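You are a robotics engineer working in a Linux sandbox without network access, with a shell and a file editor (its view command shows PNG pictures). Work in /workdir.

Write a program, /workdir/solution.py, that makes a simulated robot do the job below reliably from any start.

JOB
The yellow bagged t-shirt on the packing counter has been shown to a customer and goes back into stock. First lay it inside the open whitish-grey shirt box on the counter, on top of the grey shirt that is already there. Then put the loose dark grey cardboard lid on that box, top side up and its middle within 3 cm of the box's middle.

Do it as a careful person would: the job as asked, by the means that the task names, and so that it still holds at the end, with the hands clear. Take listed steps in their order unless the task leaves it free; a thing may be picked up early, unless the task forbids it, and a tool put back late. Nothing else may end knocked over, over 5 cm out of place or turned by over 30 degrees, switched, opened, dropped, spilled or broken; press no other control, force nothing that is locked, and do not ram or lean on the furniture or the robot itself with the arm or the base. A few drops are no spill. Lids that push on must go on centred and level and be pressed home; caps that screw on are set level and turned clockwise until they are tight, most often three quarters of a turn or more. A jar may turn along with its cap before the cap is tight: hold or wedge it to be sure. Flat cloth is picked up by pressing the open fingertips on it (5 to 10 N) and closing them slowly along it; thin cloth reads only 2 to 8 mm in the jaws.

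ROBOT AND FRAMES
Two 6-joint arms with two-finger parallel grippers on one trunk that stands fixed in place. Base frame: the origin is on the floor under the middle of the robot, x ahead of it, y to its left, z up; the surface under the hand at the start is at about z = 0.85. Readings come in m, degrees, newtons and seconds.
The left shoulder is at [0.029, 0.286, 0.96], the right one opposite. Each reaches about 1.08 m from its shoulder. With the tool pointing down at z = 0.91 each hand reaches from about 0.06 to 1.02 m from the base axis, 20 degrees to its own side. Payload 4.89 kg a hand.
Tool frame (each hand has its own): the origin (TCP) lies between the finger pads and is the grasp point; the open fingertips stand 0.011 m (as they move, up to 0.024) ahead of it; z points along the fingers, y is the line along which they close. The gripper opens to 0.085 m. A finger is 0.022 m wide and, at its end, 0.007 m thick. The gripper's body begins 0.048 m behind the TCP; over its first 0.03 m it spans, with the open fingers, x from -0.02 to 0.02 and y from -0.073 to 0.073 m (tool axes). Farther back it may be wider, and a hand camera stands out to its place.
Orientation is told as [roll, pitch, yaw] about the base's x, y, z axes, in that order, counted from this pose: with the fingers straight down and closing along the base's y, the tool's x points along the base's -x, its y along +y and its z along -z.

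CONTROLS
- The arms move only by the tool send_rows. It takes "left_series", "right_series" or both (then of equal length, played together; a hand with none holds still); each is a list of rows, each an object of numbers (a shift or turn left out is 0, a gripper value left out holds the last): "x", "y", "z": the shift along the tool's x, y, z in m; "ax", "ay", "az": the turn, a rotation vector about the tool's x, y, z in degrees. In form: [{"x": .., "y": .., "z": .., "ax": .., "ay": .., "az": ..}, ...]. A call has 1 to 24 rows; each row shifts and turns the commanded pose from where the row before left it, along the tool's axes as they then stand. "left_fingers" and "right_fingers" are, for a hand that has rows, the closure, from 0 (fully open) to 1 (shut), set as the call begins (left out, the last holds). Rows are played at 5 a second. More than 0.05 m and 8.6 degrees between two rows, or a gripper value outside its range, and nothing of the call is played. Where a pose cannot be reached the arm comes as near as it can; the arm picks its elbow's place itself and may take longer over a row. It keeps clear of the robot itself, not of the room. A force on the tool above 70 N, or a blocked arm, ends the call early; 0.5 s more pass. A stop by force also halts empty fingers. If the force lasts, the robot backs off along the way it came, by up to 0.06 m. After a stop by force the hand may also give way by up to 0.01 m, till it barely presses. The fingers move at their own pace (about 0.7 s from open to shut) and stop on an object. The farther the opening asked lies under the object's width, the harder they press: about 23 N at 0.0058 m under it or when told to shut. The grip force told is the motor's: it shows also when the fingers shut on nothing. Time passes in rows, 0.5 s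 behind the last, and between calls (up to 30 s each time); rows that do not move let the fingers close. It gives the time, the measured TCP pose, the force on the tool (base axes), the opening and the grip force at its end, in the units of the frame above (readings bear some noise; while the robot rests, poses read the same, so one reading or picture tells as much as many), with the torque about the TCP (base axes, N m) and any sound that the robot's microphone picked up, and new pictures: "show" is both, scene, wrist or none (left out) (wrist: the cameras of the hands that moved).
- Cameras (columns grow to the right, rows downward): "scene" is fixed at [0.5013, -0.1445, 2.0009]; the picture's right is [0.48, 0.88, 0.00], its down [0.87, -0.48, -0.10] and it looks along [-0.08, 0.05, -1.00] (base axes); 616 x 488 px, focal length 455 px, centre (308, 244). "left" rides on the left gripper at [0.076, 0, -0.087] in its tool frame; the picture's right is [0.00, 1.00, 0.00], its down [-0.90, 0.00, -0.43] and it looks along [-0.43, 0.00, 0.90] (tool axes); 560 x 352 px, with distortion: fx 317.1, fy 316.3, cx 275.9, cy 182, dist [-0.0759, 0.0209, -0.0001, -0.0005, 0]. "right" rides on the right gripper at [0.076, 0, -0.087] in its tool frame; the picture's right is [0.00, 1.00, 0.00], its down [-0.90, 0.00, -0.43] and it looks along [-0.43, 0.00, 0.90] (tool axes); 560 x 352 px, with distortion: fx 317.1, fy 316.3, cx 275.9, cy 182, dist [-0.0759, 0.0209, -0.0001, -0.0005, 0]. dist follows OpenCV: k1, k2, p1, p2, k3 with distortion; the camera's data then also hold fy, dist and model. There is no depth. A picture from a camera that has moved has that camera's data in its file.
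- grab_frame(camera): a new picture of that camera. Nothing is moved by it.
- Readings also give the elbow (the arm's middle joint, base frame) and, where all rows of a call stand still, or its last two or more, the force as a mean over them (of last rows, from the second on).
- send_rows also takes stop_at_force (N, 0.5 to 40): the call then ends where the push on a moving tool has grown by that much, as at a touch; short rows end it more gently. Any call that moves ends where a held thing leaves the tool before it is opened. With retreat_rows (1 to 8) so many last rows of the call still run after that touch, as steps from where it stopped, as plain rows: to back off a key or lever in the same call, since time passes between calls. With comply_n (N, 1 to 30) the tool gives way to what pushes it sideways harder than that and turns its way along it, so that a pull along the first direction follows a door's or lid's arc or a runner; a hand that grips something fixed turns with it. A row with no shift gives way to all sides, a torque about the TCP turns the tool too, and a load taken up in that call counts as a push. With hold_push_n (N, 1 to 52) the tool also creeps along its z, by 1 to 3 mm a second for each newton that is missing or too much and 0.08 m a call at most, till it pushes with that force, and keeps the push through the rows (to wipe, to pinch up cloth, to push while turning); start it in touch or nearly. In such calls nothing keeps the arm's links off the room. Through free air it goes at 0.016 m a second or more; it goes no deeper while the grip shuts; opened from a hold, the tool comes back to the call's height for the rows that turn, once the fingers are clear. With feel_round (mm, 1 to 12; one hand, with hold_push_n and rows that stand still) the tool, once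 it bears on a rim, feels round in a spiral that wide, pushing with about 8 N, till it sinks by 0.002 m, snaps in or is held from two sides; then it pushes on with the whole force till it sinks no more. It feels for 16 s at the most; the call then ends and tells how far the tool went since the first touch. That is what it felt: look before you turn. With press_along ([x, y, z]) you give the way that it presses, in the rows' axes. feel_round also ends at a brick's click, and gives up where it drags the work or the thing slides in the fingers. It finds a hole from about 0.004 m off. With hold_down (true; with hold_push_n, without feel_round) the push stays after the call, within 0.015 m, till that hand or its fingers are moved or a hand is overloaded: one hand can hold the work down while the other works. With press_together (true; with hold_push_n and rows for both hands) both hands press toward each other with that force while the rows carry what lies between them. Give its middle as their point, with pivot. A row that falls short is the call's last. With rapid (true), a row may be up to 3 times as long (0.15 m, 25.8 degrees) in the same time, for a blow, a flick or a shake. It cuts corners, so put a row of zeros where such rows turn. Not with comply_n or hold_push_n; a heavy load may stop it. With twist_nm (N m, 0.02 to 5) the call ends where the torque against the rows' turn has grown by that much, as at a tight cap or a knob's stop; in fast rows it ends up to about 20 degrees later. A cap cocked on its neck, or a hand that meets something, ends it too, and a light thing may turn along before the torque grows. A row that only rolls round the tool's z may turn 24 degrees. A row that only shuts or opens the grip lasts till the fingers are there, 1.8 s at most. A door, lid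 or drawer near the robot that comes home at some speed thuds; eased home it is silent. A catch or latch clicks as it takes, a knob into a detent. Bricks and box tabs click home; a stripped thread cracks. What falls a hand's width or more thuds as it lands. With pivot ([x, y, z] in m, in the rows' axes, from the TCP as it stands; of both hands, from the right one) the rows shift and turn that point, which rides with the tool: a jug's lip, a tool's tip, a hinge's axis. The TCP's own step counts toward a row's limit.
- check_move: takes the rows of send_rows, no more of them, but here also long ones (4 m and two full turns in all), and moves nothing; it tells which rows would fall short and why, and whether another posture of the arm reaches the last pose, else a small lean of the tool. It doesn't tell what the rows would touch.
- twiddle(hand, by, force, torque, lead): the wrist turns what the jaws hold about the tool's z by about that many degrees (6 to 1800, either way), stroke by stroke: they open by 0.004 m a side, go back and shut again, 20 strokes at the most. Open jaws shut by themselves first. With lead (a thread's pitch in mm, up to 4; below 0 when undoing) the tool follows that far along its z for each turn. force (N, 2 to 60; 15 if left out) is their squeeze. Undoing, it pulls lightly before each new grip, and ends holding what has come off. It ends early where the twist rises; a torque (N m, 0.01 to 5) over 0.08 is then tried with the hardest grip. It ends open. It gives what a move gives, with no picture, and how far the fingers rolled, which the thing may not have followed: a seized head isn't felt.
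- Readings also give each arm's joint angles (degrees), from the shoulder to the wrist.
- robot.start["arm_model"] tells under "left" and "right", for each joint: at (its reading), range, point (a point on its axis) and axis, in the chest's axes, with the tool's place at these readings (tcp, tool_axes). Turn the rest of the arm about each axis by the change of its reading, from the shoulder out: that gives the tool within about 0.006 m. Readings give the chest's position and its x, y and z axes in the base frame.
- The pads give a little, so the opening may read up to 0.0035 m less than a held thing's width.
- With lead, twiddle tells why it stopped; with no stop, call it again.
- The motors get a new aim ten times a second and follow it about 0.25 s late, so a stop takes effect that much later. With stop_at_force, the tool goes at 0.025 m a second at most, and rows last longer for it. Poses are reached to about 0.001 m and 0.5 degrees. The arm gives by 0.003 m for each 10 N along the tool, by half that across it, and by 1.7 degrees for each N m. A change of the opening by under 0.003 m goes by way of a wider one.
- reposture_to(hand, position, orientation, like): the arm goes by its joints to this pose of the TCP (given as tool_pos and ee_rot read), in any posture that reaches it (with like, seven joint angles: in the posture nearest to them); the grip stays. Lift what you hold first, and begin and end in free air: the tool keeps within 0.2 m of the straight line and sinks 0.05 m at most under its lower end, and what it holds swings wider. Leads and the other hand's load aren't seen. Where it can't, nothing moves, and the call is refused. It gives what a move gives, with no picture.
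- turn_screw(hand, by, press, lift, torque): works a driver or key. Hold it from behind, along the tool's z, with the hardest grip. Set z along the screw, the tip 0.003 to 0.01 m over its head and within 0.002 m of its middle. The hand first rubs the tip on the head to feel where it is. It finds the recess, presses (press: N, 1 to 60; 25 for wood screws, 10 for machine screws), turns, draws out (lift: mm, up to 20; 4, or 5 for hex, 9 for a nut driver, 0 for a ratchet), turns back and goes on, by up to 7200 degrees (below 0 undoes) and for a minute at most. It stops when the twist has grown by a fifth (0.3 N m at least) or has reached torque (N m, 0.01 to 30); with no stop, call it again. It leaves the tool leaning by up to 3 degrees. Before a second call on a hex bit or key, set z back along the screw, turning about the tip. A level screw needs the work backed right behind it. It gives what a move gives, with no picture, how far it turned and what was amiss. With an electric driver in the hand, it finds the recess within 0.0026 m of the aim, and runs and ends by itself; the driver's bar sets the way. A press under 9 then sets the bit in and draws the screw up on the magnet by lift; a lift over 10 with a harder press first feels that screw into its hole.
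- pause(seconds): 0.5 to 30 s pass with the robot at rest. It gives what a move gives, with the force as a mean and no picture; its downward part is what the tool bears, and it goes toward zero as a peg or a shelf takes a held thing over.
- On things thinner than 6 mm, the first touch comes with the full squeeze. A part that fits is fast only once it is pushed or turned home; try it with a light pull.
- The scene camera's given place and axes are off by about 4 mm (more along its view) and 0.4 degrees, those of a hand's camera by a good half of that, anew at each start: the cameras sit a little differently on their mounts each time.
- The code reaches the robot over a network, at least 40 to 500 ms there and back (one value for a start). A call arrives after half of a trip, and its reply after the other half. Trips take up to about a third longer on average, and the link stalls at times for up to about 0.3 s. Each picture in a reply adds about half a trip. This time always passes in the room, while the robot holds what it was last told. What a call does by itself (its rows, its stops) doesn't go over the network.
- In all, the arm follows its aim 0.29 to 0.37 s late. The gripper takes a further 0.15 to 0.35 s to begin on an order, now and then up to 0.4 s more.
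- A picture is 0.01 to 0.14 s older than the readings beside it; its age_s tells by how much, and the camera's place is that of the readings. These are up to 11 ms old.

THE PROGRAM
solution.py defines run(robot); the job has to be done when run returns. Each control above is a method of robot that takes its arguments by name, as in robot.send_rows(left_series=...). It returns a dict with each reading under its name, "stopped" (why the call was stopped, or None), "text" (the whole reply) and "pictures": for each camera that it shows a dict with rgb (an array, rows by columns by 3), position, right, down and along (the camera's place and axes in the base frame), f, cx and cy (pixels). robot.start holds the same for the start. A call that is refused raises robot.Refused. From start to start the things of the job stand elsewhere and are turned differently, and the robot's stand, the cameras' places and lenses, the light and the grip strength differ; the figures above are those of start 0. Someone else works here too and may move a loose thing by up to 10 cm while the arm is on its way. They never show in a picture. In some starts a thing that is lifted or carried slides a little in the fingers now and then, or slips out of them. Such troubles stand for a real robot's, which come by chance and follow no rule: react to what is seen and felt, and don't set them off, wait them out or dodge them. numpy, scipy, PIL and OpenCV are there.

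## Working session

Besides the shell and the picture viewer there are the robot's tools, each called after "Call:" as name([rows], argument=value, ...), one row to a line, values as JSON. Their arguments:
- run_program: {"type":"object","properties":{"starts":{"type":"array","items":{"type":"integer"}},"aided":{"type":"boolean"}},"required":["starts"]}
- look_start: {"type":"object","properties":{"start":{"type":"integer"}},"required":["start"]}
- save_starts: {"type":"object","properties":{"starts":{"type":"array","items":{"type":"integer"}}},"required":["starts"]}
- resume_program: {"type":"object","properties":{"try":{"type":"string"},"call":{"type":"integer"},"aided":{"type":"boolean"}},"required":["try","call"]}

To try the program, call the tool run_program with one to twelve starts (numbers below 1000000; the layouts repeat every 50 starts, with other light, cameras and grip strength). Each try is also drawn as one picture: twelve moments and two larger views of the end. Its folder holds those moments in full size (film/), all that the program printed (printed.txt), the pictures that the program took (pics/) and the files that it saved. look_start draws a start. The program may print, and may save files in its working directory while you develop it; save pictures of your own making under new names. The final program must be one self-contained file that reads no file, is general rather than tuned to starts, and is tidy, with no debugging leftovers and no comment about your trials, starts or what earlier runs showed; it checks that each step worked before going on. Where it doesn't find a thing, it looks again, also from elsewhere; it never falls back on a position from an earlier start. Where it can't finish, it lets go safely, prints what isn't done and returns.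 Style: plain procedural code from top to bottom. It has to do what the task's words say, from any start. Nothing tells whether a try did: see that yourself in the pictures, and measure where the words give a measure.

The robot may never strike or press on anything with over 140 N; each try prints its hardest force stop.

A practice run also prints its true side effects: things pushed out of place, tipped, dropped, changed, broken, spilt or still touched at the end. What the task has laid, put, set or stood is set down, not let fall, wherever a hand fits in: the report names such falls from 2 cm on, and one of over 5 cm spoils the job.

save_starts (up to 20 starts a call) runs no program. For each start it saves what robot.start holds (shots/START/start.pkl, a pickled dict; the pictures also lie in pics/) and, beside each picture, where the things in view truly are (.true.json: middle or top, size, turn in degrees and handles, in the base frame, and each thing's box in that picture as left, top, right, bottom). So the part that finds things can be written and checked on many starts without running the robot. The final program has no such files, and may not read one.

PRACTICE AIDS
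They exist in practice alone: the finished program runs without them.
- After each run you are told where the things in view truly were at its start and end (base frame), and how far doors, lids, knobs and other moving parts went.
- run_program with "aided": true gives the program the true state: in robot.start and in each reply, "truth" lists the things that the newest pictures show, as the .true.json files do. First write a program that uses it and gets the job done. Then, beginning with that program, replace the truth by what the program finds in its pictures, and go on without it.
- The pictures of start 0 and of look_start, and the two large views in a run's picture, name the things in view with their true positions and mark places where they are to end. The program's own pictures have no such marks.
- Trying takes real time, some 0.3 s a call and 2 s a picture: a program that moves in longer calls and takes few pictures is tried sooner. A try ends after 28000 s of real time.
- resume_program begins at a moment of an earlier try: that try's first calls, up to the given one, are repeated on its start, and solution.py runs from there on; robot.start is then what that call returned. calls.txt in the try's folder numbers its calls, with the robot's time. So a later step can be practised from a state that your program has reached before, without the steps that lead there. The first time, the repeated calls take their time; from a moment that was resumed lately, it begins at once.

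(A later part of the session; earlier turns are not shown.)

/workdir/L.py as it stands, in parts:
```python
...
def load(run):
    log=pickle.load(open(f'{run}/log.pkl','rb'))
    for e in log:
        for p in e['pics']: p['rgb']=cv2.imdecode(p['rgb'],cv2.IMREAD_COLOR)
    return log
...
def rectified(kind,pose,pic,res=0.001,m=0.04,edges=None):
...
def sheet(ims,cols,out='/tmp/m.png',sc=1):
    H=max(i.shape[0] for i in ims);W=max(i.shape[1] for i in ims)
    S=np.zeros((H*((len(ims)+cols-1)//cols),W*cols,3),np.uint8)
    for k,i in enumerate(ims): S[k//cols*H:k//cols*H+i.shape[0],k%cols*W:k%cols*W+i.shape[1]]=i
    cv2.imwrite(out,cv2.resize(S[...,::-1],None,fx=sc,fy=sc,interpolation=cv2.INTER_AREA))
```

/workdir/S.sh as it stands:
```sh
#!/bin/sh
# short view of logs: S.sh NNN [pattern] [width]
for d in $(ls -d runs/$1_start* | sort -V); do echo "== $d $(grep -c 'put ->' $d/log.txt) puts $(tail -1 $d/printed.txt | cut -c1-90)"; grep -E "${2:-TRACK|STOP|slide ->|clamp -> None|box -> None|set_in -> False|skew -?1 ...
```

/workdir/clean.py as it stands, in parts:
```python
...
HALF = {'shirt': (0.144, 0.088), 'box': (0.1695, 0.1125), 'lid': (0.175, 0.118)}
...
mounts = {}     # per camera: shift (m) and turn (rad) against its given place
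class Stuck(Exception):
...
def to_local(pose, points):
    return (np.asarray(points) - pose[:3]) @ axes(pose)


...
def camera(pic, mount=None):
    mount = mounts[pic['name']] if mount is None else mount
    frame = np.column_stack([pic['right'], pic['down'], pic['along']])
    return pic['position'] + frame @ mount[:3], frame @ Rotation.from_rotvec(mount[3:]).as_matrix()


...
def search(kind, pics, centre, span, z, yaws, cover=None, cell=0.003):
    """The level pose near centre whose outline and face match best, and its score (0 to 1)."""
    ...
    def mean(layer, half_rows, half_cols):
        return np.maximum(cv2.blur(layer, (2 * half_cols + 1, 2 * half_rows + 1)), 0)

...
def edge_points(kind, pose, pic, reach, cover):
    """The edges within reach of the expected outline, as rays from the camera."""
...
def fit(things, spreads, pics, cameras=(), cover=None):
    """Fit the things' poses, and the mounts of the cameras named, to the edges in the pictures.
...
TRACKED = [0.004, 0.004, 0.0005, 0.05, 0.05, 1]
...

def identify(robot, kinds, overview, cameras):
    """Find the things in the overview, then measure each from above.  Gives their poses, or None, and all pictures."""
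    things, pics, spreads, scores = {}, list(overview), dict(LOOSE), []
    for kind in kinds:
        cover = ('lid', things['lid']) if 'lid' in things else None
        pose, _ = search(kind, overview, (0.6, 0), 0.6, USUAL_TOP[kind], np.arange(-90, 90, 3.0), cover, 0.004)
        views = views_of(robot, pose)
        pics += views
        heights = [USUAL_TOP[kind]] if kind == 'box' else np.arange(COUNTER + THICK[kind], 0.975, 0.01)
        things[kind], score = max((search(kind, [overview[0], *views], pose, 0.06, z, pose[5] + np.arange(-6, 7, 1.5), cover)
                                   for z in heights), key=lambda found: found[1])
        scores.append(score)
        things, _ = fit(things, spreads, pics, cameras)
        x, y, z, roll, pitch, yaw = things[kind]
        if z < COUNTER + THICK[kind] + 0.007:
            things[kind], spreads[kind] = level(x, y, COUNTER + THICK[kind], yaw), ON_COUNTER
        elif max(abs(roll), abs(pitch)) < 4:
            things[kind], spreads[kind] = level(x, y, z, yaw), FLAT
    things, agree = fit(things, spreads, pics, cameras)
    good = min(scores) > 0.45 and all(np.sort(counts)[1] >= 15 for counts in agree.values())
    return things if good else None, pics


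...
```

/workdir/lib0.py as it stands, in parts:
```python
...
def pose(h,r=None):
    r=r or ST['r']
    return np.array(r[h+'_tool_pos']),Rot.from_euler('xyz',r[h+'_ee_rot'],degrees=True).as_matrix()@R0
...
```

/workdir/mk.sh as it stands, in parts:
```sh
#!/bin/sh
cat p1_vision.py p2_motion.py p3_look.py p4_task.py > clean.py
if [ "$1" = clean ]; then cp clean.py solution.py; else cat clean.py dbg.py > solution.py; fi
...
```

Call:
run_program(starts=[62,70,22,23,24,25,27,28,29,30,31,33], aided=true)

```text
start 62: the program ran to its end; ended at 357 s after 162 calls; force stops 0; side effects: none; picture: runs/021_start62/film.png
truly, at the start (base frame, m): bagged t-shirt middle [0.599, 0.271, 0.863], turned -39.0 degrees; dark-lidded Brindleshaw shirt box top [0.63, -0.04, 0.853], turned 90.0 degrees; dark-lidded Brindleshaw shirt box lid middle [0.58, -0.32, 0.908], turned 90.0 degrees; dark-lidded Brindleshaw shirt box middle [0.63, -0.04, 0.892], turned 90.0 degrees; bagged t-shirt middle [0.63, -0.04, 0.867], turned 90.0 degrees; lid middle [0.9, 0.2, 1.06], turned -90.0 degrees; water bottle middle [0.9, 0.2, 0.956], turned -90.0 degrees; cash box key middle [0.756, -0.459, 0.886], turned to 0.0 degrees (shut 0.0, open 90.0)
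truly, at the end (base frame, m): dark-lidded Brindleshaw shirt box lid middle [0.629, -0.039, 0.92], turned 90.0 degrees; dark-lidded Brindleshaw shirt box middle [0.63, -0.039, 0.892], turned 90.0 degrees
truly, parts that move: cash box key turns from 0 (shut) to 90 (open) degrees: 0 at the start, 0 to 0 on the way, 0 at the end; cash box lid turns from 0 (shut) to 105 (open) degrees: -0 at the start, -0 to -0 on the way, -0 at the end
Done: the shirt is in the box and the lid is on.

start 70: the program ran to its end; ended at 337 s after 137 calls; force stops 0; side effects: none; picture: runs/021_start70/film.png
truly, at the start (base frame, m): bagged t-shirt middle [0.57, 0.309, 0.863], turned -125.0 degrees; dark-lidded Brindleshaw shirt box top [0.52, 0.0, 0.853], turned 90.0 degrees; dark-lidded Brindleshaw shirt box lid middle [0.53, -0.32, 0.908], turned 90.0 degrees; dark-lidded Brindleshaw shirt box middle [0.52, 0.0, 0.892], turned 90.0 degrees; black-marked Brivenn t-shirt carton middle [0.53, -0.32, 0.886], turned 90.0 degrees; lid middle [0.85, 0.2, 1.06], turned -90.0 degrees; ink pad middle [0.75, -0.22, 0.858], turned -90.0 degrees; bagged t-shirt middle [0.52, 0.0, 0.867], turned 90.0 degrees; cash box key middle [0.706, -0.459, 0.886], turned to 0.0 degrees (shut 0.0, open 90.0); water bottle middle [0.85, 0.2, 0.956], turned -90.0 degrees; cash box lid middle [0.791, -0.46, 0.913], turned to -0.0 degrees (shut 0.0, open 105.0); cash box middle [0.79, -0.46, 0.88], turned 90.0 degrees; tumbler middle [0.85, 0.32, 0.896], turned -90.0 degrees
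truly, at the end (base frame, m): dark-lidded Brindleshaw shirt box lid middle [0.519, 0.01, 0.92], turned 89.0 degrees; dark-lidded Brindleshaw shirt box middle [0.519, 0.01, 0.892], turned 90.0 degrees; shop scale tare button middle [0.506, -0.86, 0.914], slid to -0.0 (shut 0.0, open 0.002); handkerchief middle [0.529, 0.682, 0.863]; tabletop ironing board middle [0.53, 0.68, 0.856], turned 90.0 degrees
truly, parts that move: cash box key turns from 0 (shut) to 90 (open) degrees: 0 at the start, 0 to 0 on the way, 0 at the end; cash box lid turns from 0 (shut) to 105 (open) degrees: -0 at the start, -0 to -0 on the way, -0 at the end; iron heat dial turns from 0 (shut) to 270 (open) degrees: 0 at the start, 0 to 0 on the way, 0 at the end; top packing counter drawer slides from 0 (shut) to 488 (open) mm: 0 at the start, 0 to 0 on the way, 0 at the end; shop scale tare button slides from 0 (shut) to 2 (open) mm: -0 at the start, -0 to -0 on the way, -0 at the end
Done: the shirt is in the box and the lid is on.

start 22: the program ran to its end; ended at 354 s after 157 calls; force stops 0; side effects: none; picture: runs/021_start22/film.png
truly, at the start (base frame, m): bagged t-shirt middle [0.579, 0.406, 0.863], turned -87.0 degrees; dark-lidded Brindleshaw shirt box top [0.62, 0.075, 0.853], turned 92.0 degrees; dark-lidded Brindleshaw shirt box lid middle [0.58, -0.27, 0.908], turned 90.0 degrees; dark-lidded Brindleshaw shirt box middle [0.62, 0.075, 0.892], turned 92.0 degrees; bagged t-shirt middle [0.62, 0.075, 0.867], turned 92.0 degrees; black-marked Brivenn t-shirt carton middle [0.58, -0.27, 0.886], turned 90.0 degrees; lid middle [0.9, 0.25, 1.06], turned -90.0 degrees
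truly, at the end (base frame, m): dark-lidded Brindleshaw shirt box lid middle [0.62, 0.075, 0.92], turned 92.0 degrees; dark-lidded Brindleshaw shirt box middle [0.619, 0.075, 0.892], turned 92.0 degrees; shop scale tare button middle [0.556, -0.81, 0.914], slid to -0.0 (shut 0.0, open 0.002)
truly, parts that move: cash box key turns from 0 (shut) to 90 (open) degrees: 0 at the start, 0 to 0 on the way, 0 at the end; cash box lid turns from 0 (shut) to 105 (open) degrees: -0 at the start, -0 to -0 on the way, -0 at the end; top packing counter drawer slides from 0 (shut) to 488 (open) mm: 0 at the start, 0 to 0 on the way, 0 at the end; shop scale tare button slides from 0 (shut) to 2 (open) mm: -0 at the start, -0 to -0 on the way, -0 at the end
Done: the shirt is in the box and the lid is on.

start 23: the program ran to its end; ended at 386 s after 160 calls; force stops 0; side effects: none; picture: runs/021_start23/film.png
truly, at the start (base frame, m): bagged t-shirt middle [0.562, 0.28, 0.863], turned 90.0 degrees; dark-lidded Brindleshaw shirt box top [0.648, 0.016, 0.853], turned -77.0 degrees; dark-lidded Brindleshaw shirt box lid middle [0.63, -0.37, 0.908], turned 90.0 degrees; dark-lidded Brindleshaw shirt box middle [0.648, 0.016, 0.892], turned -77.0 degrees; black-marked Brivenn t-shirt carton middle [0.63, -0.37, 0.886], turned 90.0 degrees; bagged t-shirt middle [0.648, 0.016, 0.867], turned -77.0 degrees
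truly, at the end (base frame, m): dark-lidded Brindleshaw shirt box lid middle [0.645, 0.015, 0.92], turned 103.0 degrees; dark-lidded Brindleshaw shirt box middle [0.647, 0.015, 0.892], turned -77.0 degrees
truly, parts that move: cash box key turns from 0 (shut) to 90 (open) degrees: 0 at the start, 0 to 0 on the way, 0 at the end; cash box lid turns from 0 (shut) to 105 (open) degrees: -0 at the start, -0 to -0 on the way, -0 at the end; top packing counter drawer slides from 0 (shut) to 488 (open) mm: 0 at the start, 0 to 0 on the way, 0 at the end
Done: the shirt is in the box and the lid is on.

start 24: the program ran to its end; ended at 292 s after 161 calls; force stops 0; side effects: none; picture: runs/021_start24/film.png
truly, at the start (base frame, m): bagged t-shirt middle [0.562, 0.341, 0.863], turned -89.0 degrees; dark-lidded Brindleshaw shirt box top [0.582, 0.017, 0.853], turned 82.0 degrees; dark-lidded Brindleshaw shirt box lid middle [0.58, -0.32, 0.908], turned 90.0 degrees; dark-lidded Brindleshaw shirt box middle [0.582, 0.017, 0.892], turned 82.0 degrees; bagged t-shirt middle [0.582, 0.017, 0.867], turned 82.0 degrees; lid middle [0.9, 0.2, 1.06], turned -90.0 degrees; cash box key middle [0.756, -0.459, 0.886], turned to 0.0 degrees (shut 0.0, open 90.0)
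truly, at the end (base frame, m): dark-lidded Brindleshaw shirt box lid middle [0.586, 0.017, 0.92], turned 82.0 degrees; dark-lidded Brindleshaw shirt box middle [0.584, 0.017, 0.892], turned 82.0 degrees
truly, parts that move: cash box key turns from 0 (shut) to 90 (open) degrees: 0 at the start, 0 to 0 on the way, 0 at the end; cash box lid turns from 0 (shut) to 105 (open) degrees: -0 at the start, -0 to -0 on the way, -0 at the end; top packing counter drawer slides from 0 (shut) to 488 (open) mm: 0 at the start, 0 to 0 on the way, 0 at the end; iron heat dial turns from 0 (shut) to 270 (open) degrees: 0 at the start, 0 to 0 on the way, 0 at the end
Done: the shirt is in the box and the lid is on.

start 25: the program ran to its end; ended at 512 s after 207 calls; force stops 0; side effects: none; picture: runs/021_start25/film.png
truly, at the start (base frame, m): bagged t-shirt middle [0.601, 0.224, 0.863], turned 81.0 degrees; dark-lidded Brindleshaw shirt box top [0.667, -0.018, 0.853], turned -91.0 degrees; dark-lidded Brindleshaw shirt box lid middle [0.63, -0.37, 0.908], turned 90.0 degrees; dark-lidded Brindleshaw shirt box middle [0.667, -0.018, 0.892], turned -91.0 degrees; black-marked Brivenn t-shirt carton middle [0.63, -0.37, 0.886], turned 90.0 degrees; ink pad middle [0.858, -0.27, 0.858], turned -90.0 degrees; cash box key middle [0.806, -0.509, 0.886], turned to 0.0 degrees (shut 0.0, open 90.0); bagged t-shirt middle [0.667, -0.018, 0.867], turned -91.0 degrees; cash box lid middle [0.891, -0.51, 0.913], turned to -0.0 degrees (shut 0.0, open 105.0); lid middle [0.95, 0.15, 1.06], turned -90.0 degrees; cash box middle [0.89, -0.51, 0.88], turned 90.0 degrees
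truly, at the end (base frame, m): dark-lidded Brindleshaw shirt box lid middle [0.664, -0.022, 0.92], turned 89.0 degrees; dark-lidded Brindleshaw shirt box middle [0.665, -0.022, 0.892], turned -91.0 degrees
truly, parts that move: cash box key turns from 0 (shut) to 90 (open) degrees: 0 at the start, 0 to 0 on the way, 0 at the end; cash box lid turns from 0 (shut) to 105 (open) degrees: -0 at the start, -0 to -0 on the way, -0 at the end; top packing counter drawer slides from 0 (shut) to 488 (open) mm: 0 at the start, 0 to 0 on the way, 0 at the end
Done: the shirt is in the box and the lid is on.

start 27: the program ran to its end; ended at 280 s after 132 calls; force stops 0; side effects: none; picture: runs/021_start27/film.png
truly, at the start (base frame, m): bagged t-shirt middle [0.52, 0.423, 0.863], turned 90.0 degrees; dark-lidded Brindleshaw shirt box top [0.505, 0.117, 0.853], turned 106.0 degrees; dark-lidded Brindleshaw shirt box lid middle [0.53, -0.27, 0.908], turned 90.0 degrees; dark-lidded Brindleshaw shirt box middle [0.505, 0.117, 0.892], turned 106.0 degrees; black-marked Brivenn t-shirt carton middle [0.53, -0.27, 0.886], turned 90.0 degrees; bagged t-shirt middle [0.505, 0.117, 0.867], turned 106.0 degrees; water bottle middle [0.85, 0.25, 0.956], turned -90.0 degrees; tumbler middle [0.85, 0.37, 0.896], turned -90.0 degrees; pen pot middle [0.86, 0.51, 0.899], turned -90.0 degrees
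truly, at the end (base frame, m): dark-lidded Brindleshaw shirt box lid middle [0.505, 0.116, 0.92], turned 106.0 degrees; shop scale tare button middle [0.506, -0.81, 0.914], slid to -0.0 (shut 0.0, open 0.002); handkerchief middle [0.529, 0.732, 0.863]
truly, parts that move: cash box key turns from 0 (shut) to 90 (open) degrees: 0 at the start, 0 to 0 on the way, 0 at the end; cash box lid turns from 0 (shut) to 105 (open) degrees: -0 at the start, -0 to -0 on the way, -0 at the end; top packing counter drawer slides from 0 (shut) to 488 (open) mm: 0 at the start, 0 to 0 on the way, 0 at the end; shop scale tare button slides from 0 (shut) to 2 (open) mm: -0 at the start, -0 to -0 on the way, -0 at the end
Done: the shirt is in the box and the lid is on.

start 28: the program ran to its end; ended at 395 s after 153 calls; force stops 0; side effects: none; picture: runs/021_start28/film.png
truly, at the start (base frame, m): bagged t-shirt middle [0.674, 0.366, 0.863], turned -91.0 degrees; dark-lidded Brindleshaw shirt box top [0.568, -0.051, 0.853], turned 89.0 degrees; dark-lidded Brindleshaw shirt box lid middle [0.63, -0.32, 0.908], turned 90.0 degrees; dark-lidded Brindleshaw shirt box middle [0.568, -0.051, 0.892], turned 89.0 degrees; black-marked Brivenn t-shirt carton middle [0.63, -0.32, 0.886], turned 90.0 degrees; bagged t-shirt middle [0.568, -0.051, 0.867], turned 89.0 degrees; lid middle [0.95, 0.2, 1.06], turned -90.0 degrees
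truly, at the end (base frame, m): dark-lidded Brindleshaw shirt box lid middle [0.565, -0.049, 0.92], turned 89.0 degrees; dark-lidded Brindleshaw shirt box middle [0.566, -0.049, 0.892], turned 90.0 degrees
truly, parts that move: cash box key turns from 0 (shut) to 90 (open) degrees: 0 at the start, 0 to 0 on the way, 0 at the end; cash box lid turns from 0 (shut) to 105 (open) degrees: -0 at the start, -0 to -0 on the way, -0 at the end; top packing counter drawer slides from 0 (shut) to 488 (open) mm: 0 at the start, 0 to 0 on the way, 0 at the end
Done: the shirt is in the box and the lid is on.

start 29: the program ran to its end; ended at 274 s after 133 calls; force stops 0; side effects: none; picture: runs/021_start29/film.png
truly, at the start (base frame, m): bagged t-shirt middle [0.585, 0.319, 0.863], turned -92.0 degrees; dark-lidded Brindleshaw shirt box top [0.512, -0.048, 0.853], turned -92.0 degrees; dark-lidded Brindleshaw shirt box lid middle [0.53, -0.37, 0.908], turned 90.0 degrees; dark-lidded Brindleshaw shirt box middle [0.512, -0.048, 0.892], turned -92.0 degrees; black-marked Brivenn t-shirt carton middle [0.53, -0.37, 0.886], turned 90.0 degrees; cash box key middle [0.706, -0.509, 0.886], turned to 0.0 degrees (shut 0.0, open 90.0); cash box lid middle [0.791, -0.51, 0.913], turned to -0.0 degrees (shut 0.0, open 105.0); ink pad middle [0.81, -0.227, 0.858], turned -90.0 degrees; bagged t-shirt middle [0.512, -0.048, 0.867], turned -92.0 degrees; cash box middle [0.79, -0.51, 0.88], turned 90.0 degrees; lid middle [0.85, 0.15, 1.06], turned -90.0 degrees
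truly, at the end (base frame, m): dark-lidded Brindleshaw shirt box lid middle [0.509, -0.054, 0.92], turned 88.0 degrees; dark-lidded Brindleshaw shirt box middle [0.511, -0.054, 0.892], turned -92.0 degrees; handkerchief middle [0.529, 0.632, 0.863]; tabletop ironing board middle [0.53, 0.63, 0.856], turned 90.0 degrees
truly, parts that move: cash box key turns from 0 (shut) to 90 (open) degrees: 0 at the start, 0 to 0 on the way, 0 at the end; cash box lid turns from 0 (shut) to 105 (open) degrees: -0 at the start, -0 to -0 on the way, -0 at the end; top packing counter drawer slides from 0 (shut) to 488 (open) mm: 0 at the start, 0 to 0 on the way, 0 at the end
Done: the shirt is in the box and the lid is on.

start 30: the program ran to its end; ended at 265 s after 135 calls; force stops 0; side effects: none; picture: runs/021_start30/film.png
truly, at the start (base frame, m): bagged t-shirt middle [0.636, 0.346, 0.863], turned -100.0 degrees; dark-lidded Brindleshaw shirt box top [0.641, 0.045, 0.853], turned -96.0 degrees; dark-lidded Brindleshaw shirt box lid middle [0.58, -0.27, 0.908], turned 90.0 degrees; dark-lidded Brindleshaw shirt box middle [0.641, 0.045, 0.892], turned -96.0 degrees; bagged t-shirt middle [0.641, 0.045, 0.867], turned -96.0 degrees; black-marked Brivenn t-shirt carton middle [0.58, -0.27, 0.886], turned 90.0 degrees; lid middle [0.9, 0.25, 1.06], turned -90.0 degrees; water bottle middle [0.9, 0.25, 0.956], turned -90.0 degrees
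truly, at the end (base frame, m): dark-lidded Brindleshaw shirt box lid middle [0.642, 0.058, 0.92], turned 83.0 degrees; dark-lidded Brindleshaw shirt box middle [0.641, 0.058, 0.892], turned -96.0 degrees; shop scale tare button middle [0.556, -0.81, 0.914], slid to -0.0 (shut 0.0, open 0.002)
truly, parts that move: cash box lid turns from 0 (shut) to 105 (open) degrees: -0 at the start, -0 to -0 on the way, -0 at the end; cash box key turns from 0 (shut) to 90 (open) degrees: 0 at the start, 0 to 0 on the way, 0 at the end; top packing counter drawer slides from 0 (shut) to 488 (open) mm: 0 at the start, 0 to 0 on the way, 0 at the end; shop scale tare button slides from 0 (shut) to 2 (open) mm: -0 at the start, -0 to -0 on the way, -0 at the end
Done: the shirt is in the box and the lid is on.

start 31: the program ran to its end; ended at 341 s after 136 calls; force stops 0; side effects: none; picture: runs/021_start31/film.png
truly, at the start (base frame, m): bagged t-shirt middle [0.545, 0.237, 0.863], turned 111.0 degrees; dark-lidded Brindleshaw shirt box top [0.652, -0.04, 0.853], turned -86.0 degrees; dark-lidded Brindleshaw shirt box lid middle [0.58, -0.37, 0.908], turned 90.0 degrees; dark-lidded Brindleshaw shirt box middle [0.652, -0.04, 0.892], turned -86.0 degrees; black-marked Brivenn t-shirt carton middle [0.58, -0.37, 0.886], turned 90.0 degrees; bagged t-shirt middle [0.652, -0.04, 0.867], turned -86.0 degrees
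truly, at the end (base frame, m): dark-lidded Brindleshaw shirt box lid middle [0.652, -0.04, 0.92], turned 93.0 degrees; dark-lidded Brindleshaw shirt box middle [0.652, -0.04, 0.892], turned -86.0 degrees
truly, parts that move: cash box lid turns from 0 (shut) to 105 (open) degrees: -0 at the start, -0 to -0 on the way, -0 at the end; cash box key turns from 0 (shut) to 90 (open) degrees: 0 at the start, 0 to 0 on the way, 0 at the end
Done: the shirt is in the box and the lid is on.

start 33: the program ran to its end; ended at 306 s after 135 calls; force stops 0; side effects: none; picture: runs/021_start33/film.png
truly, at the start (base frame, m): bagged t-shirt middle [0.663, 0.326, 0.863], turned 80.0 degrees; dark-lidded Brindleshaw shirt box top [0.685, 0.006, 0.853], turned -89.0 degrees; dark-lidded Brindleshaw shirt box lid middle [0.58, -0.32, 0.908], turned 90.0 degrees; dark-lidded Brindleshaw shirt box middle [0.685, 0.006, 0.892], turned -89.0 degrees; bagged t-shirt middle [0.685, 0.006, 0.867], turned -89.0 degrees; lid middle [0.9, 0.2, 1.06], turned -90.0 degrees; ink pad middle [0.816, -0.22, 0.858], turned -90.0 degrees
truly, at the end (base frame, m): dark-lidded Brindleshaw shirt box lid middle [0.683, 0.003, 0.92], turned 91.0 degrees; dark-lidded Brindleshaw shirt box middle [0.685, 0.004, 0.892], turned -89.0 degrees
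truly, parts that move: cash box key turns from 0 (shut) to 90 (open) degrees: 0 at the start, 0 to 0 on the way, 0 at the end; cash box lid turns from 0 (shut) to 105 (open) degrees: -0 at the start, -0 to -0 on the way, -0 at the end
Done: the shirt is in the box and the lid is on.
```

```bash
cd /workdir; ./S.sh 021; grep -v '    \.' runs/021_start30/log.txt | grep -vE "search|fit" | cut -c1-150
```

```text
== runs/021_start22 3 puts Done: the shirt is in the box and the lid is on.
  91.4 slide -> None F -0.4 8.9 half 0.5597
== runs/021_start23 3 puts Done: the shirt is in the box and the lid is on.
  85.5 TRACK shirt MOVED
  85.5 clamp -> None F -0.2 -1.0 half 0.0960
== runs/021_start24 2 puts Done: the shirt is in the box and the lid is on.
 199.1 TRACK lid shifted lid[-8.0 0.1 0.4 | -0.0 -0.0 0.7 tilt0][-7.6 -0.6  0.4]
== runs/021_start25 5 puts Done: the shirt is in the box and the lid is on.
  82.0 slide -> None F -2.6 9.5 half 0.5149
 151.4 clamp -> None F 0.5 2.2 half 0.0985
 228.2 slide -> None F -2.9 8.9 half 0.5217
== runs/021_start27 2 puts Done: the shirt is in the box and the lid is on.
== runs/021_start28 3 puts Done: the shirt is in the box and the lid is on.
  88.6 slide -> None F -0.5 8.1 half 0.5481
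== runs/021_start29 2 puts Done: the shirt is in the box and the lid is on.
== runs/021_start30 2 puts Done: the shirt is in the box and the lid is on.
== runs/021_start31 2 puts Done: the shirt is in the box and the lid is on.
== runs/021_start33 2 puts Done: the shirt is in the box and the lid is on.
== runs/021_start62 3 puts Done: the shirt is in the box and the lid is on.
  88.0 slide -> None F -1.6 9.5 half 0.5081
== runs/021_start70 2 puts Done: the shirt is in the box and the lid is on.
  47.9 SURVEY 7 shirt[0.5 -0.2 0.3 | -0.0 0.0 0.1 tilt0] lid[-0.7 1.0 1.4 | -0.0 -0.0 0.2 tilt0] box[-0.1 0.4 0.4 | 0.0 -0.0 -0.1 tilt0]
  47.9 plan_grip -> 0.6364 0.3458 0.8763 -0.0 0.0 -9.9 skew 0 F 0.1 -0.5 half 0.3539
  73.5 STOP stopped in row 3 (left hand): the force on the tool changed  {'left': '0.6488 0.4158 0.8874 -12.3 0.0 -9.9', 'right': '0.6238 0.2764 0.887
  75.3 track shirt[0.5 -0.2 -0.3 | -0.0 0.0 0.1 tilt0]
  82.0 clamp -> -0.0008 -0.0000 0.0074 -0.0 -0.0 -0.1 F 17.6 -0.3 half 0.0879
  91.7 track shirt[0.5 -0.3 -1.3 | -0.1 -0.1 -0.3 tilt0]
  91.7 track box[-0.1 0.4 0.4 | 0.0 -0.0 -0.1 tilt0]
  91.7 look_at_box ->  F 15.1 -0.7 half 0.0878
 117.0 lower -> 0.9132371152124675 F 15.6 -2.9 half 0.0874
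 117.0 set_in -> True F 15.6 -2.9 half 0.0874
 121.6 let_go -> None F 0.1 -0.5 half 0.1018
 121.6 put -> None F 0.1 -0.5 half 0.1018
 168.7 SURVEY 7 shirt[-0.0 0.1 4.9 | -0.0 -0.0 0.3 tilt0] lid[-0.7 1.1 1.3 | -0.0 -0.0 0.2 tilt0] box[0.1 -0.1 -0.1 | -0.0 -0.0 -0.3 tilt0]
 168.7 in_place -> True F 0.4 -0.1 half 0.3468
 168.7 plan_grip -> 0.5793 -0.2689 0.9263 -0.0 -0.0 0.2 skew 0 F 0.4 -0.1 half 0.3468
 191.2 STOP stopped in row 3 (left hand): the force on the tool changed  {'left': '0.5788 -0.1699 0.9366 -12.1 0.3 0.3', 'right': '0.5794 -0.3686 0.93
 195.6 track lid[-0.7 1.1 0.0 | -0.0 -0.0 0.2 tilt0]
 202.6 clamp -> -0.0005 0.0000 0.0076 0.0 -0.0 0.1 F 16.7 0.7 half 0.1172
 211.1 track lid[-1.5 -0.4 -0.7 | -0.1 -0.0 -0.0 tilt0]
 211.1 track box[0.1 -0.1 -0.1 | -0.0 -0.0 -0.3 tilt0]
 211.1 look_at_box ->  F 18.0 -0.9 half 0.1169
 234.1 lower -> 0.9363643064044477 F 16.6 8.2 half 0.1173
 234.1 set_in -> True F 16.6 8.2 half 0.1173
 239.1 let_go -> None F 0.2 -1.4 half 0.1344
 239.1 put -> None F 0.2 -1.4 half 0.1344
 257.6 SURVEY 3 lid[0.5 -0.0 0.8 | 0.0 -0.0 0.5 tilt0]
 257.6 in_place -> True F 0.6 0.0 half 0.3513
```

```bash
cd /workdir && export OMP_NUM_THREADS=1 OPENBLAS_NUM_THREADS=1 && cat > bx.py <<'E'
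from L import *
for run in sorted(sum((glob.glob(f'runs/{p}*') for p in sys.argv[1].split(',')),[])):
    log=pickle.load(open(f'{run}/log.pkl','rb'));b0=None;out=[]
    for e in log:
        T=e['pics'][-1].get('T',{})
        if 'box' not in T: continue
        if b0 is None: b0=T['box']
        d=to_local(b0,T['box'][:3])*1000
        if np.hypot(*d[:2])>1.5: out.append(f"{e['what'][0]}:{e.get('kind') or e['kinds'][0]}({d[0]:.0f},{d[1]:.0f})");b0=T['box']
    print(run,*out)
E
python3 bx.py 021; sed -n '/look_at_box/,/put ->/p' runs/021_start30/log.txt | cut -c1-140 | head -40
```

```text
runs/021_start22
runs/021_start23
runs/021_start24 s:lid(2,0)
runs/021_start25 s:shirt(-2,-4)
runs/021_start27
runs/021_start28 s:shirt(-1,2)
runs/021_start29 s:shirt(-1,-6)
runs/021_start30 s:shirt(-1,13)
runs/021_start31
runs/021_start33 s:shirt(-0,-2)
runs/021_start62
runs/021_start70 s:shirt(-1,9)
  91.7 look_at_box ->  F 15.1 -0.7 half 0.0878
  94.8     . 0.5254 0.1278 1.0182 -0.2 -0.1 -6.2 F 14.7 -0.7 half 0.0878 dz -0.6 lean 10.5 11.2 [ 0.9  3.1 -0.8] [-0.2 -3.   1.1]
  97.1     . 0.6419 0.0460 0.9824 0.2 0.1 -5.9 F 13.5 -1.2 half 0.0879 dz 0.6 lean 10.1 11.4 [ 0.8  3.7 -1.8] [ 0.2 -2.5 -0.4]
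  98.0     . 0.6414 0.0447 0.9655 0.1 0.1 -5.9 F 13.4 -1.5 half 0.0878 dz 0.4 lean 10.3 11.4 [ 0.3  3.  -1.5] [-0.1 -3.1 -0.4]
  98.9     . 0.6418 0.0451 0.9620 -0.4 0.1 -6.0 F 12.3 -0.3 half 0.0876 dz -1.3 lean 10.6 11.4 [ 0.6  3.  -2.6] [ 0.2 -3.1 -0.2]
  99.8     . 0.6418 0.0458 0.9594 -0.2 -0.1 -6.2 F 13.1 -1.9 half 0.0879 dz -0.6 lean 10.4 11.4 [ 0.8  3.8 -2.7] [-0.2 -2.7 -0.5]
 100.7     . 0.6418 0.0454 0.9569 -0.0 -0.1 -6.0 F 12.4 -1.4 half 0.0878 dz -0.2 lean 10.3 11.4 [ 0.6  3.5 -2.3] [ 0.1 -2.9 -0.2]
 101.6     . 0.6421 0.0450 0.9535 0.1 -0.2 -6.1 F 12.0 -0.9 half 0.0875 dz 0.2 lean 10.4 11.8 [ 1.   3.3 -2.2] [ 0.2 -3.  -0.2]
 102.7     . 0.6418 0.0451 0.9529 0.1 -0.1 -6.1 F 15.8 -2.2 half 0.0876 dz 0.2 lean 10.2 11.5 [ 0.8  4.4 -2.8] [-0.2 -4.  -0.9]
 103.5     . 0.6422 0.0450 0.9513 0.3 -0.2 -6.1 F 15.6 -1.9 half 0.0876 dz 1.0 lean 10.2 11.5 [ 1.2  4.2 -1.7] [ 0.1 -4.5 -0.6]
 104.4     . 0.6419 0.0455 0.9471 0.1 0.1 -5.9 F 15.7 -2.9 half 0.0876 dz 0.3 lean 10.3 11.6 [ 1.   4.5 -2.3] [ 0.2 -4.3 -0.8]
 105.3     . 0.6414 0.0451 0.9449 0.1 0.1 -6.0 F 17.6 -0.7 half 0.0877 dz 0.3 lean 10.3 11.5 [ 0.7  4.3 -1.9] [-0.4 -4.5 -0.5]
 106.2     . 0.6420 0.0451 0.9414 0.2 0.1 -6.2 F 17.1 -1.5 half 0.0878 dz 0.7 lean 10.2 11.5 [ 1.3  4.1 -1.8] [-0.2 -4.6 -0.9]
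 107.1     . 0.6420 0.0451 0.9394 -0.3 0.1 -5.9 F 16.5 -1.9 half 0.0878 dz -0.8 lean 10.3 11.1 [ 1.1  4.1 -1.6] [ 0.3 -5.   0.3]
 107.9     . 0.6417 0.0453 0.9352 -0.3 -0.1 -6.3 F 17.0 -1.2 half 0.0877 dz -0.8 lean 10.3 11.1 [ 1.4  4.  -2. ] [-0.4 -4.6  0.2]
 108.8     . 0.6418 0.0455 0.9328 0.1 -0.2 -6.1 F 15.8 -1.8 half 0.0876 dz 0.2 lean 10.3 11.2 [ 1.2  4.2 -1.4] [-0.2 -4.4  0.1]
 109.7     . 0.6416 0.0457 0.9294 -0.6 0.0 -5.8 F 16.1 -1.0 half 0.0879 dz -1.9 lean 10.3 11.2 [ 0.8  4.7 -2.6] [-0.1 -4.3  1. ]
 110.6     . 0.6419 0.0454 0.9260 0.0 0.1 -6.0 F 16.4 -0.3 half 0.0878 dz 0.1 lean 9.9 11.8 [ 1.2  4.4 -2.7] [ 0.  -4.4 -0. ]
 111.5     . 0.6414 0.0459 0.9237 0.6 0.1 -6.0 F 16.4 -1.5 half 0.0877 dz 1.8 lean 9.9 11.7 [ 0.8  4.8 -1.6] [-0.4 -3.8 -0.7]
 112.3     . 0.6418 0.0452 0.9204 0.2 -0.1 -6.0 F 16.1 -0.9 half 0.0878 dz 0.5 lean 9.9 11.4 [ 0.9  4.4 -2.2] [-0.2 -4.5 -0.7]
 113.2     . 0.6415 0.0456 0.9176 -0.0 0.0 -5.8 F 16.7 -0.4 half 0.0876 dz -0.1 lean 10.6 11.4 [ 0.4  4.8 -2. ] [-0.2 -4.2 -0.5]
 114.2     . 0.6422 0.0450 0.9144 0.2 -0.1 -6.1 F 14.7 -2.4 half 0.0876 dz 0.5 lean 10.5 11.4 [ 1.1  4.6 -1.9] [-0.1 -4.5 -0.9]
 115.1     . 0.6420 0.0454 0.9118 0.4 -0.1 -6.1 F 15.2 -2.7 half 0.0876 dz 1.2 lean 10.2 11.4 [ 1.2  4.6 -1.4] [-0.1 -4.4 -1. ]
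 116.0     . 0.6412 0.0451 0.9088 0.1 0.1 -6.1 F 14.6 -2.1 half 0.0877 dz 0.2 lean 10.8 11.0 [ 0.6  4.5 -1.1] [-0.8 -4.7 -0.6]
 117.0     . 0.6417 0.0451 0.9058 -0.1 0.1 -5.9 F 15.6 -2.9 half 0.0874 dz -0.2 lean 10.6 11.0 [ 0.7  4.1 -1.1] [-0.3 -4.5 -0.2]
 117.0 lower -> 0.9132371152124675 F 15.6 -2.9 half 0.0874
 117.0 set_in -> True F 15.6 -2.9 half 0.0874
 119.1     . 0.6412 0.0454 0.9057 -0.4 0.1 -6.2 F -5.9 -0.9 half 0.0890 dz -1.2 lean 11.5 12.0 [-0.4 -3.1 -1.5] [-0.5  2.9  0.4]
 121.6     . 0.6412 0.0451 0.9550 -0.4 0.1 -5.7 F 0.1 -0.5 half 0.1018 dz -1.5 lean 11.4 11.9 [-0.7 -1.2 -1.2] [0.2 0.7 1. ]
 121.6 let_go -> None F 0.1 -0.5 half 0.1018
 121.6 put -> None F 0.1 -0.5 half 0.1018
 211.1 look_at_box ->  F 18.0 -0.9 half 0.1169
 214.5     . 0.5099 0.0017 1.0167 -0.1 0.0 -6.2 F 18.2 0.1 half 0.1169 dz -0.3 lean 10.5 11.0 [ 0.3  5.2 -1. ] [ 0.9 -5.4  1.6]
 215.6     . 0.5097 0.0015 1.0164 -0.1 0.0 -6.3 F 13.5 -0.4 half 0.1171 dz -0.5 lean 10.8 11.2 [ 0.4  3.8 -1.3] [ 0.5 -4.3  1.5]
 217.8     . 0.6411 0.0573 0.9926 0.2 0.0 -6.4 F 11.5 -0.2 half 0.1171 dz 1.0 lean 10.8 11.4 [-0.2  3.6  0.4] [ 0.1 -5.2  2.2]
 218.9     . 0.6414 0.0573 0.9924 0.0 0.0 -6.1 F 16.1 -0.9 half 0.1171 dz 0.1 lean 10.5 11.3 [-0.2  4.9 -0.3] [ 0.7 -6.8  2.4]
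 219.8     . 0.6421 0.0582 0.9733 0.1 -0.1 -6.5 F 16.6 0.0 half 0.1170 dz 0.5 lean 10.5 11.3 [0.4 5.1 0.5] [ 0.9 -6.4  2.7]
 220.7     . 0.6414 0.0578 0.9696 0.4 0.0 -6.7 F 16.6 0.2 half 0.1170 dz 1.4 lean 10.5 11.2 [0.5 4.8 0.4] [ 0.1 -6.4  1.5]
 221.6     . 0.6415 0.0585 0.9671 -0.1 0.1 -6.4 F 16.4 0.1 half 0.1169 dz -0.4 lean 10.6 11.3 [ 0.2  5.3 -0.4] [ 0.3 -6.1  2. ]
 222.5     . 0.6413 0.0578 0.9645 0.1 0.1 -6.3 F 16.0 -0.6 half 0.1172 dz 0.3 lean 10.6 11.3 [-0.   5.2  0.2] [ 0.2 -6.6  2. ]
```

```bash
cd /workdir && export OMP_NUM_THREADS=1 OPENBLAS_NUM_THREADS=1 && awk '$1>195' runs/021_start24/log.txt | grep -v '    \.' | cut -c1-150; cat > /tmp/a.py <<'E'
import sys; sys.path.insert(0,'/workdir')
from L import *
ims=[]
for e in load('runs/021_start24'):
    if e['what']=='track' and e['kind']=='lid':
        mounts.update(e['mounts'])
        for p in e['pics']:
            ims.append(rectified('lid',p['T']['lid'],p,edges=edge_points('lid',e['got'],p,0.004,None)))
sheet(ims,3)
E
python3 /tmp/a.py
```

```text
 196.4 STOP stopped in row 3 (left hand): the force on the tool changed  {'left': '0.5816 -0.2162 0.9366 -12.0 -0.1 0.4', 'right': '0.5811 -0.4203 0.9
 199.1 track lid[-0.4 0.7 0.1 | -0.0 -0.0 0.5 tilt0]
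 199.1   search 0.007 lid[-6.5 3.7 0.1 | 0.0 0.0 0.5 tilt0] 0.78
 199.1   search 0.11 lid[-6.5 3.7 0.1 | 0.0 0.0 0.5 tilt0] 0.78
 199.1   fit lid[-8.0 0.1 0.4 | -0.0 -0.0 0.7 tilt0][30 27 25 28]
 199.1 TRACK lid shifted lid[-8.0 0.1 0.4 | -0.0 -0.0 0.7 tilt0][-7.6 -0.6  0.4]
 207.0 clamp -> -0.0079 -0.0000 0.0086 0.0 -0.0 0.8 F 15.1 -0.4 half 0.1171
 215.7 track lid[-8.2 0.6 0.6 | -0.2 0.1 0.7 tilt0]
 215.7   search 0.007 lid[-8.2 3.6 0.6 | 0.0 0.0 -0.3 tilt0] 0.62
 215.7   search 0.11 lid[-8.2 0.6 0.6 | 0.0 0.0 0.7 tilt0] 0.60
 215.7   fit lid[-10.5 -0.2 0.3 | -0.2 0.1 -0.1 tilt0][30 23 26 22]
 215.7 track box[-0.6 -0.0 1.0 | -0.0 -0.0 -0.3 tilt0]
 215.7   search 0.007 box[-3.6 3.0 1.0 | 0.0 0.0 -0.3 tilt0] 0.51
 215.7   search 0.11 box[-3.6 3.0 1.0 | 0.0 0.0 -0.3 tilt0] 0.51
 215.7   fit box[-0.6 -0.3 0.8 | -0.0 -0.0 -0.1 tilt0][28  6 26 10]
 215.7 look_at_box ->  F 16.7 0.5 half 0.1170
 234.5 lower -> 0.9522491793599295 F 16.6 9.8 half 0.1170
 245.8 lower -> 0.9516999257896618 F 14.2 11.7 half 0.1170
 263.0 lower -> 0.9361704033813697 F 14.5 4.0 half 0.1170
 263.0 set_in -> True F 14.5 4.0 half 0.1170
 267.9 let_go -> None F -0.1 0.9 half 0.1336
 267.9 put -> None F -0.1 0.9 half 0.1336
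 273.7   search 0.6 lid[-7.4 5.5 -7.0 | 0.0 0.0 -1.0 tilt0] 0.82
 285.3   fit lid[-2.6 -0.5 1.7 | 0.1 -0.4 -0.2 tilt0][30 30 30 30]
 285.3   fit lid[-2.1 -0.4 1.8 | 0.0 -0.0 -0.2 tilt0][30 30 30 30]
 285.3 SURVEY 3 lid[-2.1 -0.4 1.8 | 0.0 -0.0 -0.2 tilt0]
 285.3 in_place -> True F -0.3 0.9 half 0.3553
```

View /tmp/m.png

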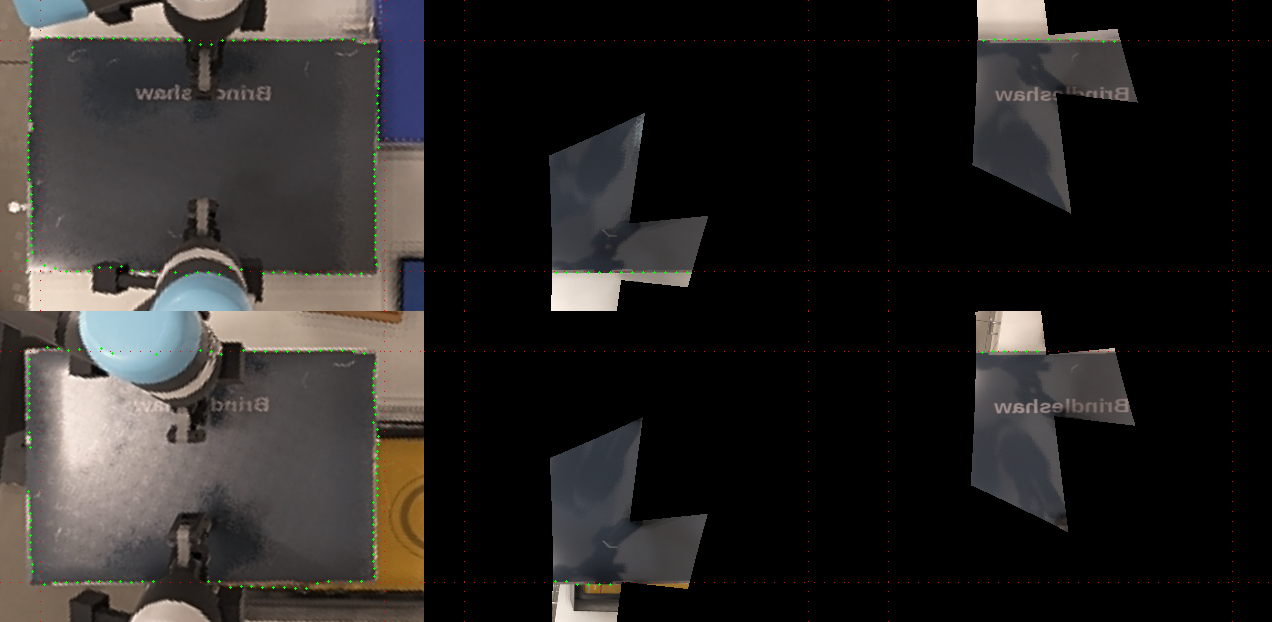

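```bash
cd /workdir && export OMP_NUM_THREADS=1 OPENBLAS_NUM_THREADS=1 && head -9 runs/021_start24/log.txt | cut -c1-220; cat > /tmp/a.py <<'E'
import sys; sys.path.insert(0,'/workdir')
from L import *
ims=[]
e=load('runs/021_start24')[0]
print({k:np.round(v*1000,1) for k,v in e['mounts'].items()},e['pics'][0]['position'])
for m in (e['mounts0'],e['mounts']):
    mounts.update(m);p=e['pics'][0]
    for k in ('shirt','lid','box'):
        ims.append(rectified(k,p['T'][k],p,edges=edge_points(k,e['things'][k],p,0.004,None)))
sheet(ims,3)
E
python3 /tmp/a.py
```

```text
   3.7   search 0.6 shirt[1.9 -5.0 9.0 | 0.0 0.0 -1.0 tilt0] 0.80
  16.7   fit shirt[-1.0 -0.0 3.1 | 0.0 0.1 0.2 tilt0][30 30 30 30]
  16.7   search 0.6 lid[-12.0 12.0 5.0 | 0.0 0.0 0.0 tilt0] 0.82
  30.9   fit shirt[-1.1 -0.1 0.0 | 0.0 0.0 0.0 tilt0][30 30 30 30] lid[-0.1 0.6 4.5 | -0.0 0.1 0.1 tilt0][30 30 30 30]
  30.9   search 0.6 box[-15.7 -9.7 0.5 | 0.0 0.0 -1.0 tilt0] 0.79
  46.1   fit shirt[-1.2 -0.1 -0.5 | 0.0 0.0 0.3 tilt0][30 30 30 30] lid[-0.6 0.6 1.5 | -0.0 -0.0 0.5 tilt0][29 30 30 30] box[-0.7 0.3 1.2 | -0.0 0.0 0.4 tilt0][27 27 30 30]
  46.1   fit shirt[-1.2 -0.0 -0.8 | 0.0 -0.0 0.3 tilt0][30 30 30 30] lid[-0.5 0.6 1.3 | -0.0 -0.0 0.5 tilt0][29 30 30 30] box[-0.7 0.3 1.1 | -0.0 0.0 0.4 tilt0][27 27 30 30]
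  46.1 SURVEY 7 shirt[-1.2 -0.0 -0.8 | 0.0 -0.0 0.3 tilt0] lid[-0.5 0.6 1.3 | -0.0 -0.0 0.5 tilt0] box[-0.7 0.3 1.1 | -0.0 0.0 0.4 tilt0]
  46.1 plan_grip -> 0.5608 0.3409 0.8752 0.0 -0.0 1.3 skew 0 F 0.0 0.0 half 0.3577
{'scene': array([ 0.9, -3.9, -4.1, -1.9, -1.7, -5.8]), 'left': array([-0.1, -0.4,  3.9,  3.6,  2.7, -1.1]), 'right': array([ 1.6, -1.3,  2.2,  1.4,  0.2,  0.7])} [ 0.5741 -0.1994  1.9692]
```

View /tmp/m.png

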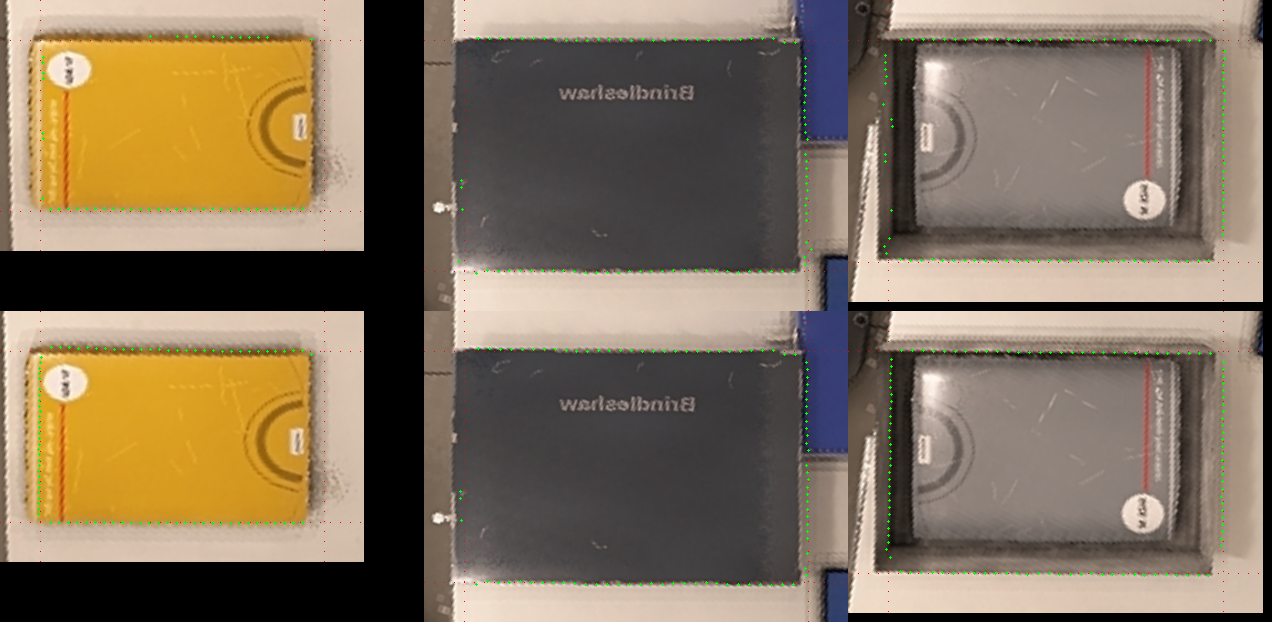

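```bash
cd /workdir && export OMP_NUM_THREADS=1 OPENBLAS_NUM_THREADS=1 && cat > evm.py <<'E'
# replay first survey; report scene registration error
from L import *
import clean as V
from multiprocessing import Pool
def one(run):
    e=load(run)[0];pics=e['pics']
    mounts.update({k:np.zeros(6) for k in('scene','left','right')})
    T=pics[-1]['T']
    raw=np.mean([(search(k,pics[:1],T[k],0.04,T[k][2],[T[k][5]],None,0.002)[0]-T[k])[:2] for k in HALF],0)*1000
    def views(robot,pose):
        c=sorted(pics[1:],key=lambda p:np.hypot(*(p['position'][:2]-pose[:2])))
        d0=np.hypot(*(c[0]['position'][:2]-pose[:2]))
        return [p for p in c[:3] if np.hypot(*(p['position'][:2]-pose[:2]))<d0+0.1]
    V.views_of=views
    things,_=V.identify(None,['shirt','lid','box'],pics[:1],['scene','left','right'])
    if things is None: return run,None
    res=[]
    for k in ('lid','box'):
        p=search(k,pics[:1],T[k],0.04,T[k][2],[T[k][5]],None,0.002)[0]
        res+=list((fit({k:p},{k:TRACKED},pics[:1])[0][k]-T[k])[:2]*1000)
    return run,np.r_[raw,res,np.concatenate([to_local(T[k],things[k][:3])[:2]*1000 for k in ('shirt','lid','box')])]
if __name__=='__main__':
    runs=sorted(sum((glob.glob(f'runs/{p}*') for p in sys.argv[1].split(',')),[]))
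    cv2.setNumThreads(1);np.set_printoptions(precision=1,suppress=True,linewidth=200);A=[]
    with Pool(2) as P:
        for run,r in P.imap(one,runs):
            if r is None or np.abs(r[2:]).max()>2.5: print(run,r,flush=True)
            if r is not None: A.append(r)
    A=np.array(A);print(len(A),'rms raw|scene lid,box|shirt,lid,box',np.sqrt((A**2).mean(0)),'max',np.abs(A).max(0))
E
timeout 280 python3 evm.py 018,020,021
python3 - <<'E'
s=open('p3_look.py').read()
s=s.replace('''def identify(robot, kinds, overview, cameras):
''','''def line_up(pic, things):
    """Shift a camera's place so that it shows the things roughly where they were found."""
    mounts[pic['name']] = np.zeros(6)
    offsets = [pose - search(kind, [pic], pose, 0.04, pose[2], [pose[5]])[0] for kind, pose in things.items()]
    mounts[pic['name']][:3] = np.median(offsets, axis=0)[:3] @ camera(pic)[1]


def identify(robot, kinds, overview, cameras):
''')
s=s.replace('''        scores.append(score)
        things, _ = fit(things, spreads, pics, cameras)
''','''        scores.append(score)
        if 'scene' in cameras:
            line_up(overview[0], things)
        things, _ = fit(things, spreads, pics, cameras)
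''')
open('p3_look.py','w').write(s)
E
cat p1_vision.py p2_motion.py p3_look.py p4_task.py > clean.py; timeout 280 python3 evm.py 018,020,021
```

```text
runs/018_start10 [ 0.5 -2.6  0.2 -0.2  3.4 -0.9 -0.4 -0.6 -0.4 -0.4 -0.6 -0.3]
runs/018_start2 [ 5.4 10.8  1.3  0.2 -0.9 -1.2 -3.1  1.6  0.8  0.2 -1.  -0.7]
runs/018_start10 [ 0.5 -2.6  0.2 -0.2  3.4 -0.9 -0.4 -0.6 -0.4 -0.4 -0.6 -0.3]
runs/018_start2 [ 5.4 10.8  1.3  0.2 -0.9 -1.2 -3.1  1.6  0.8  0.2 -1.  -0.7]
```

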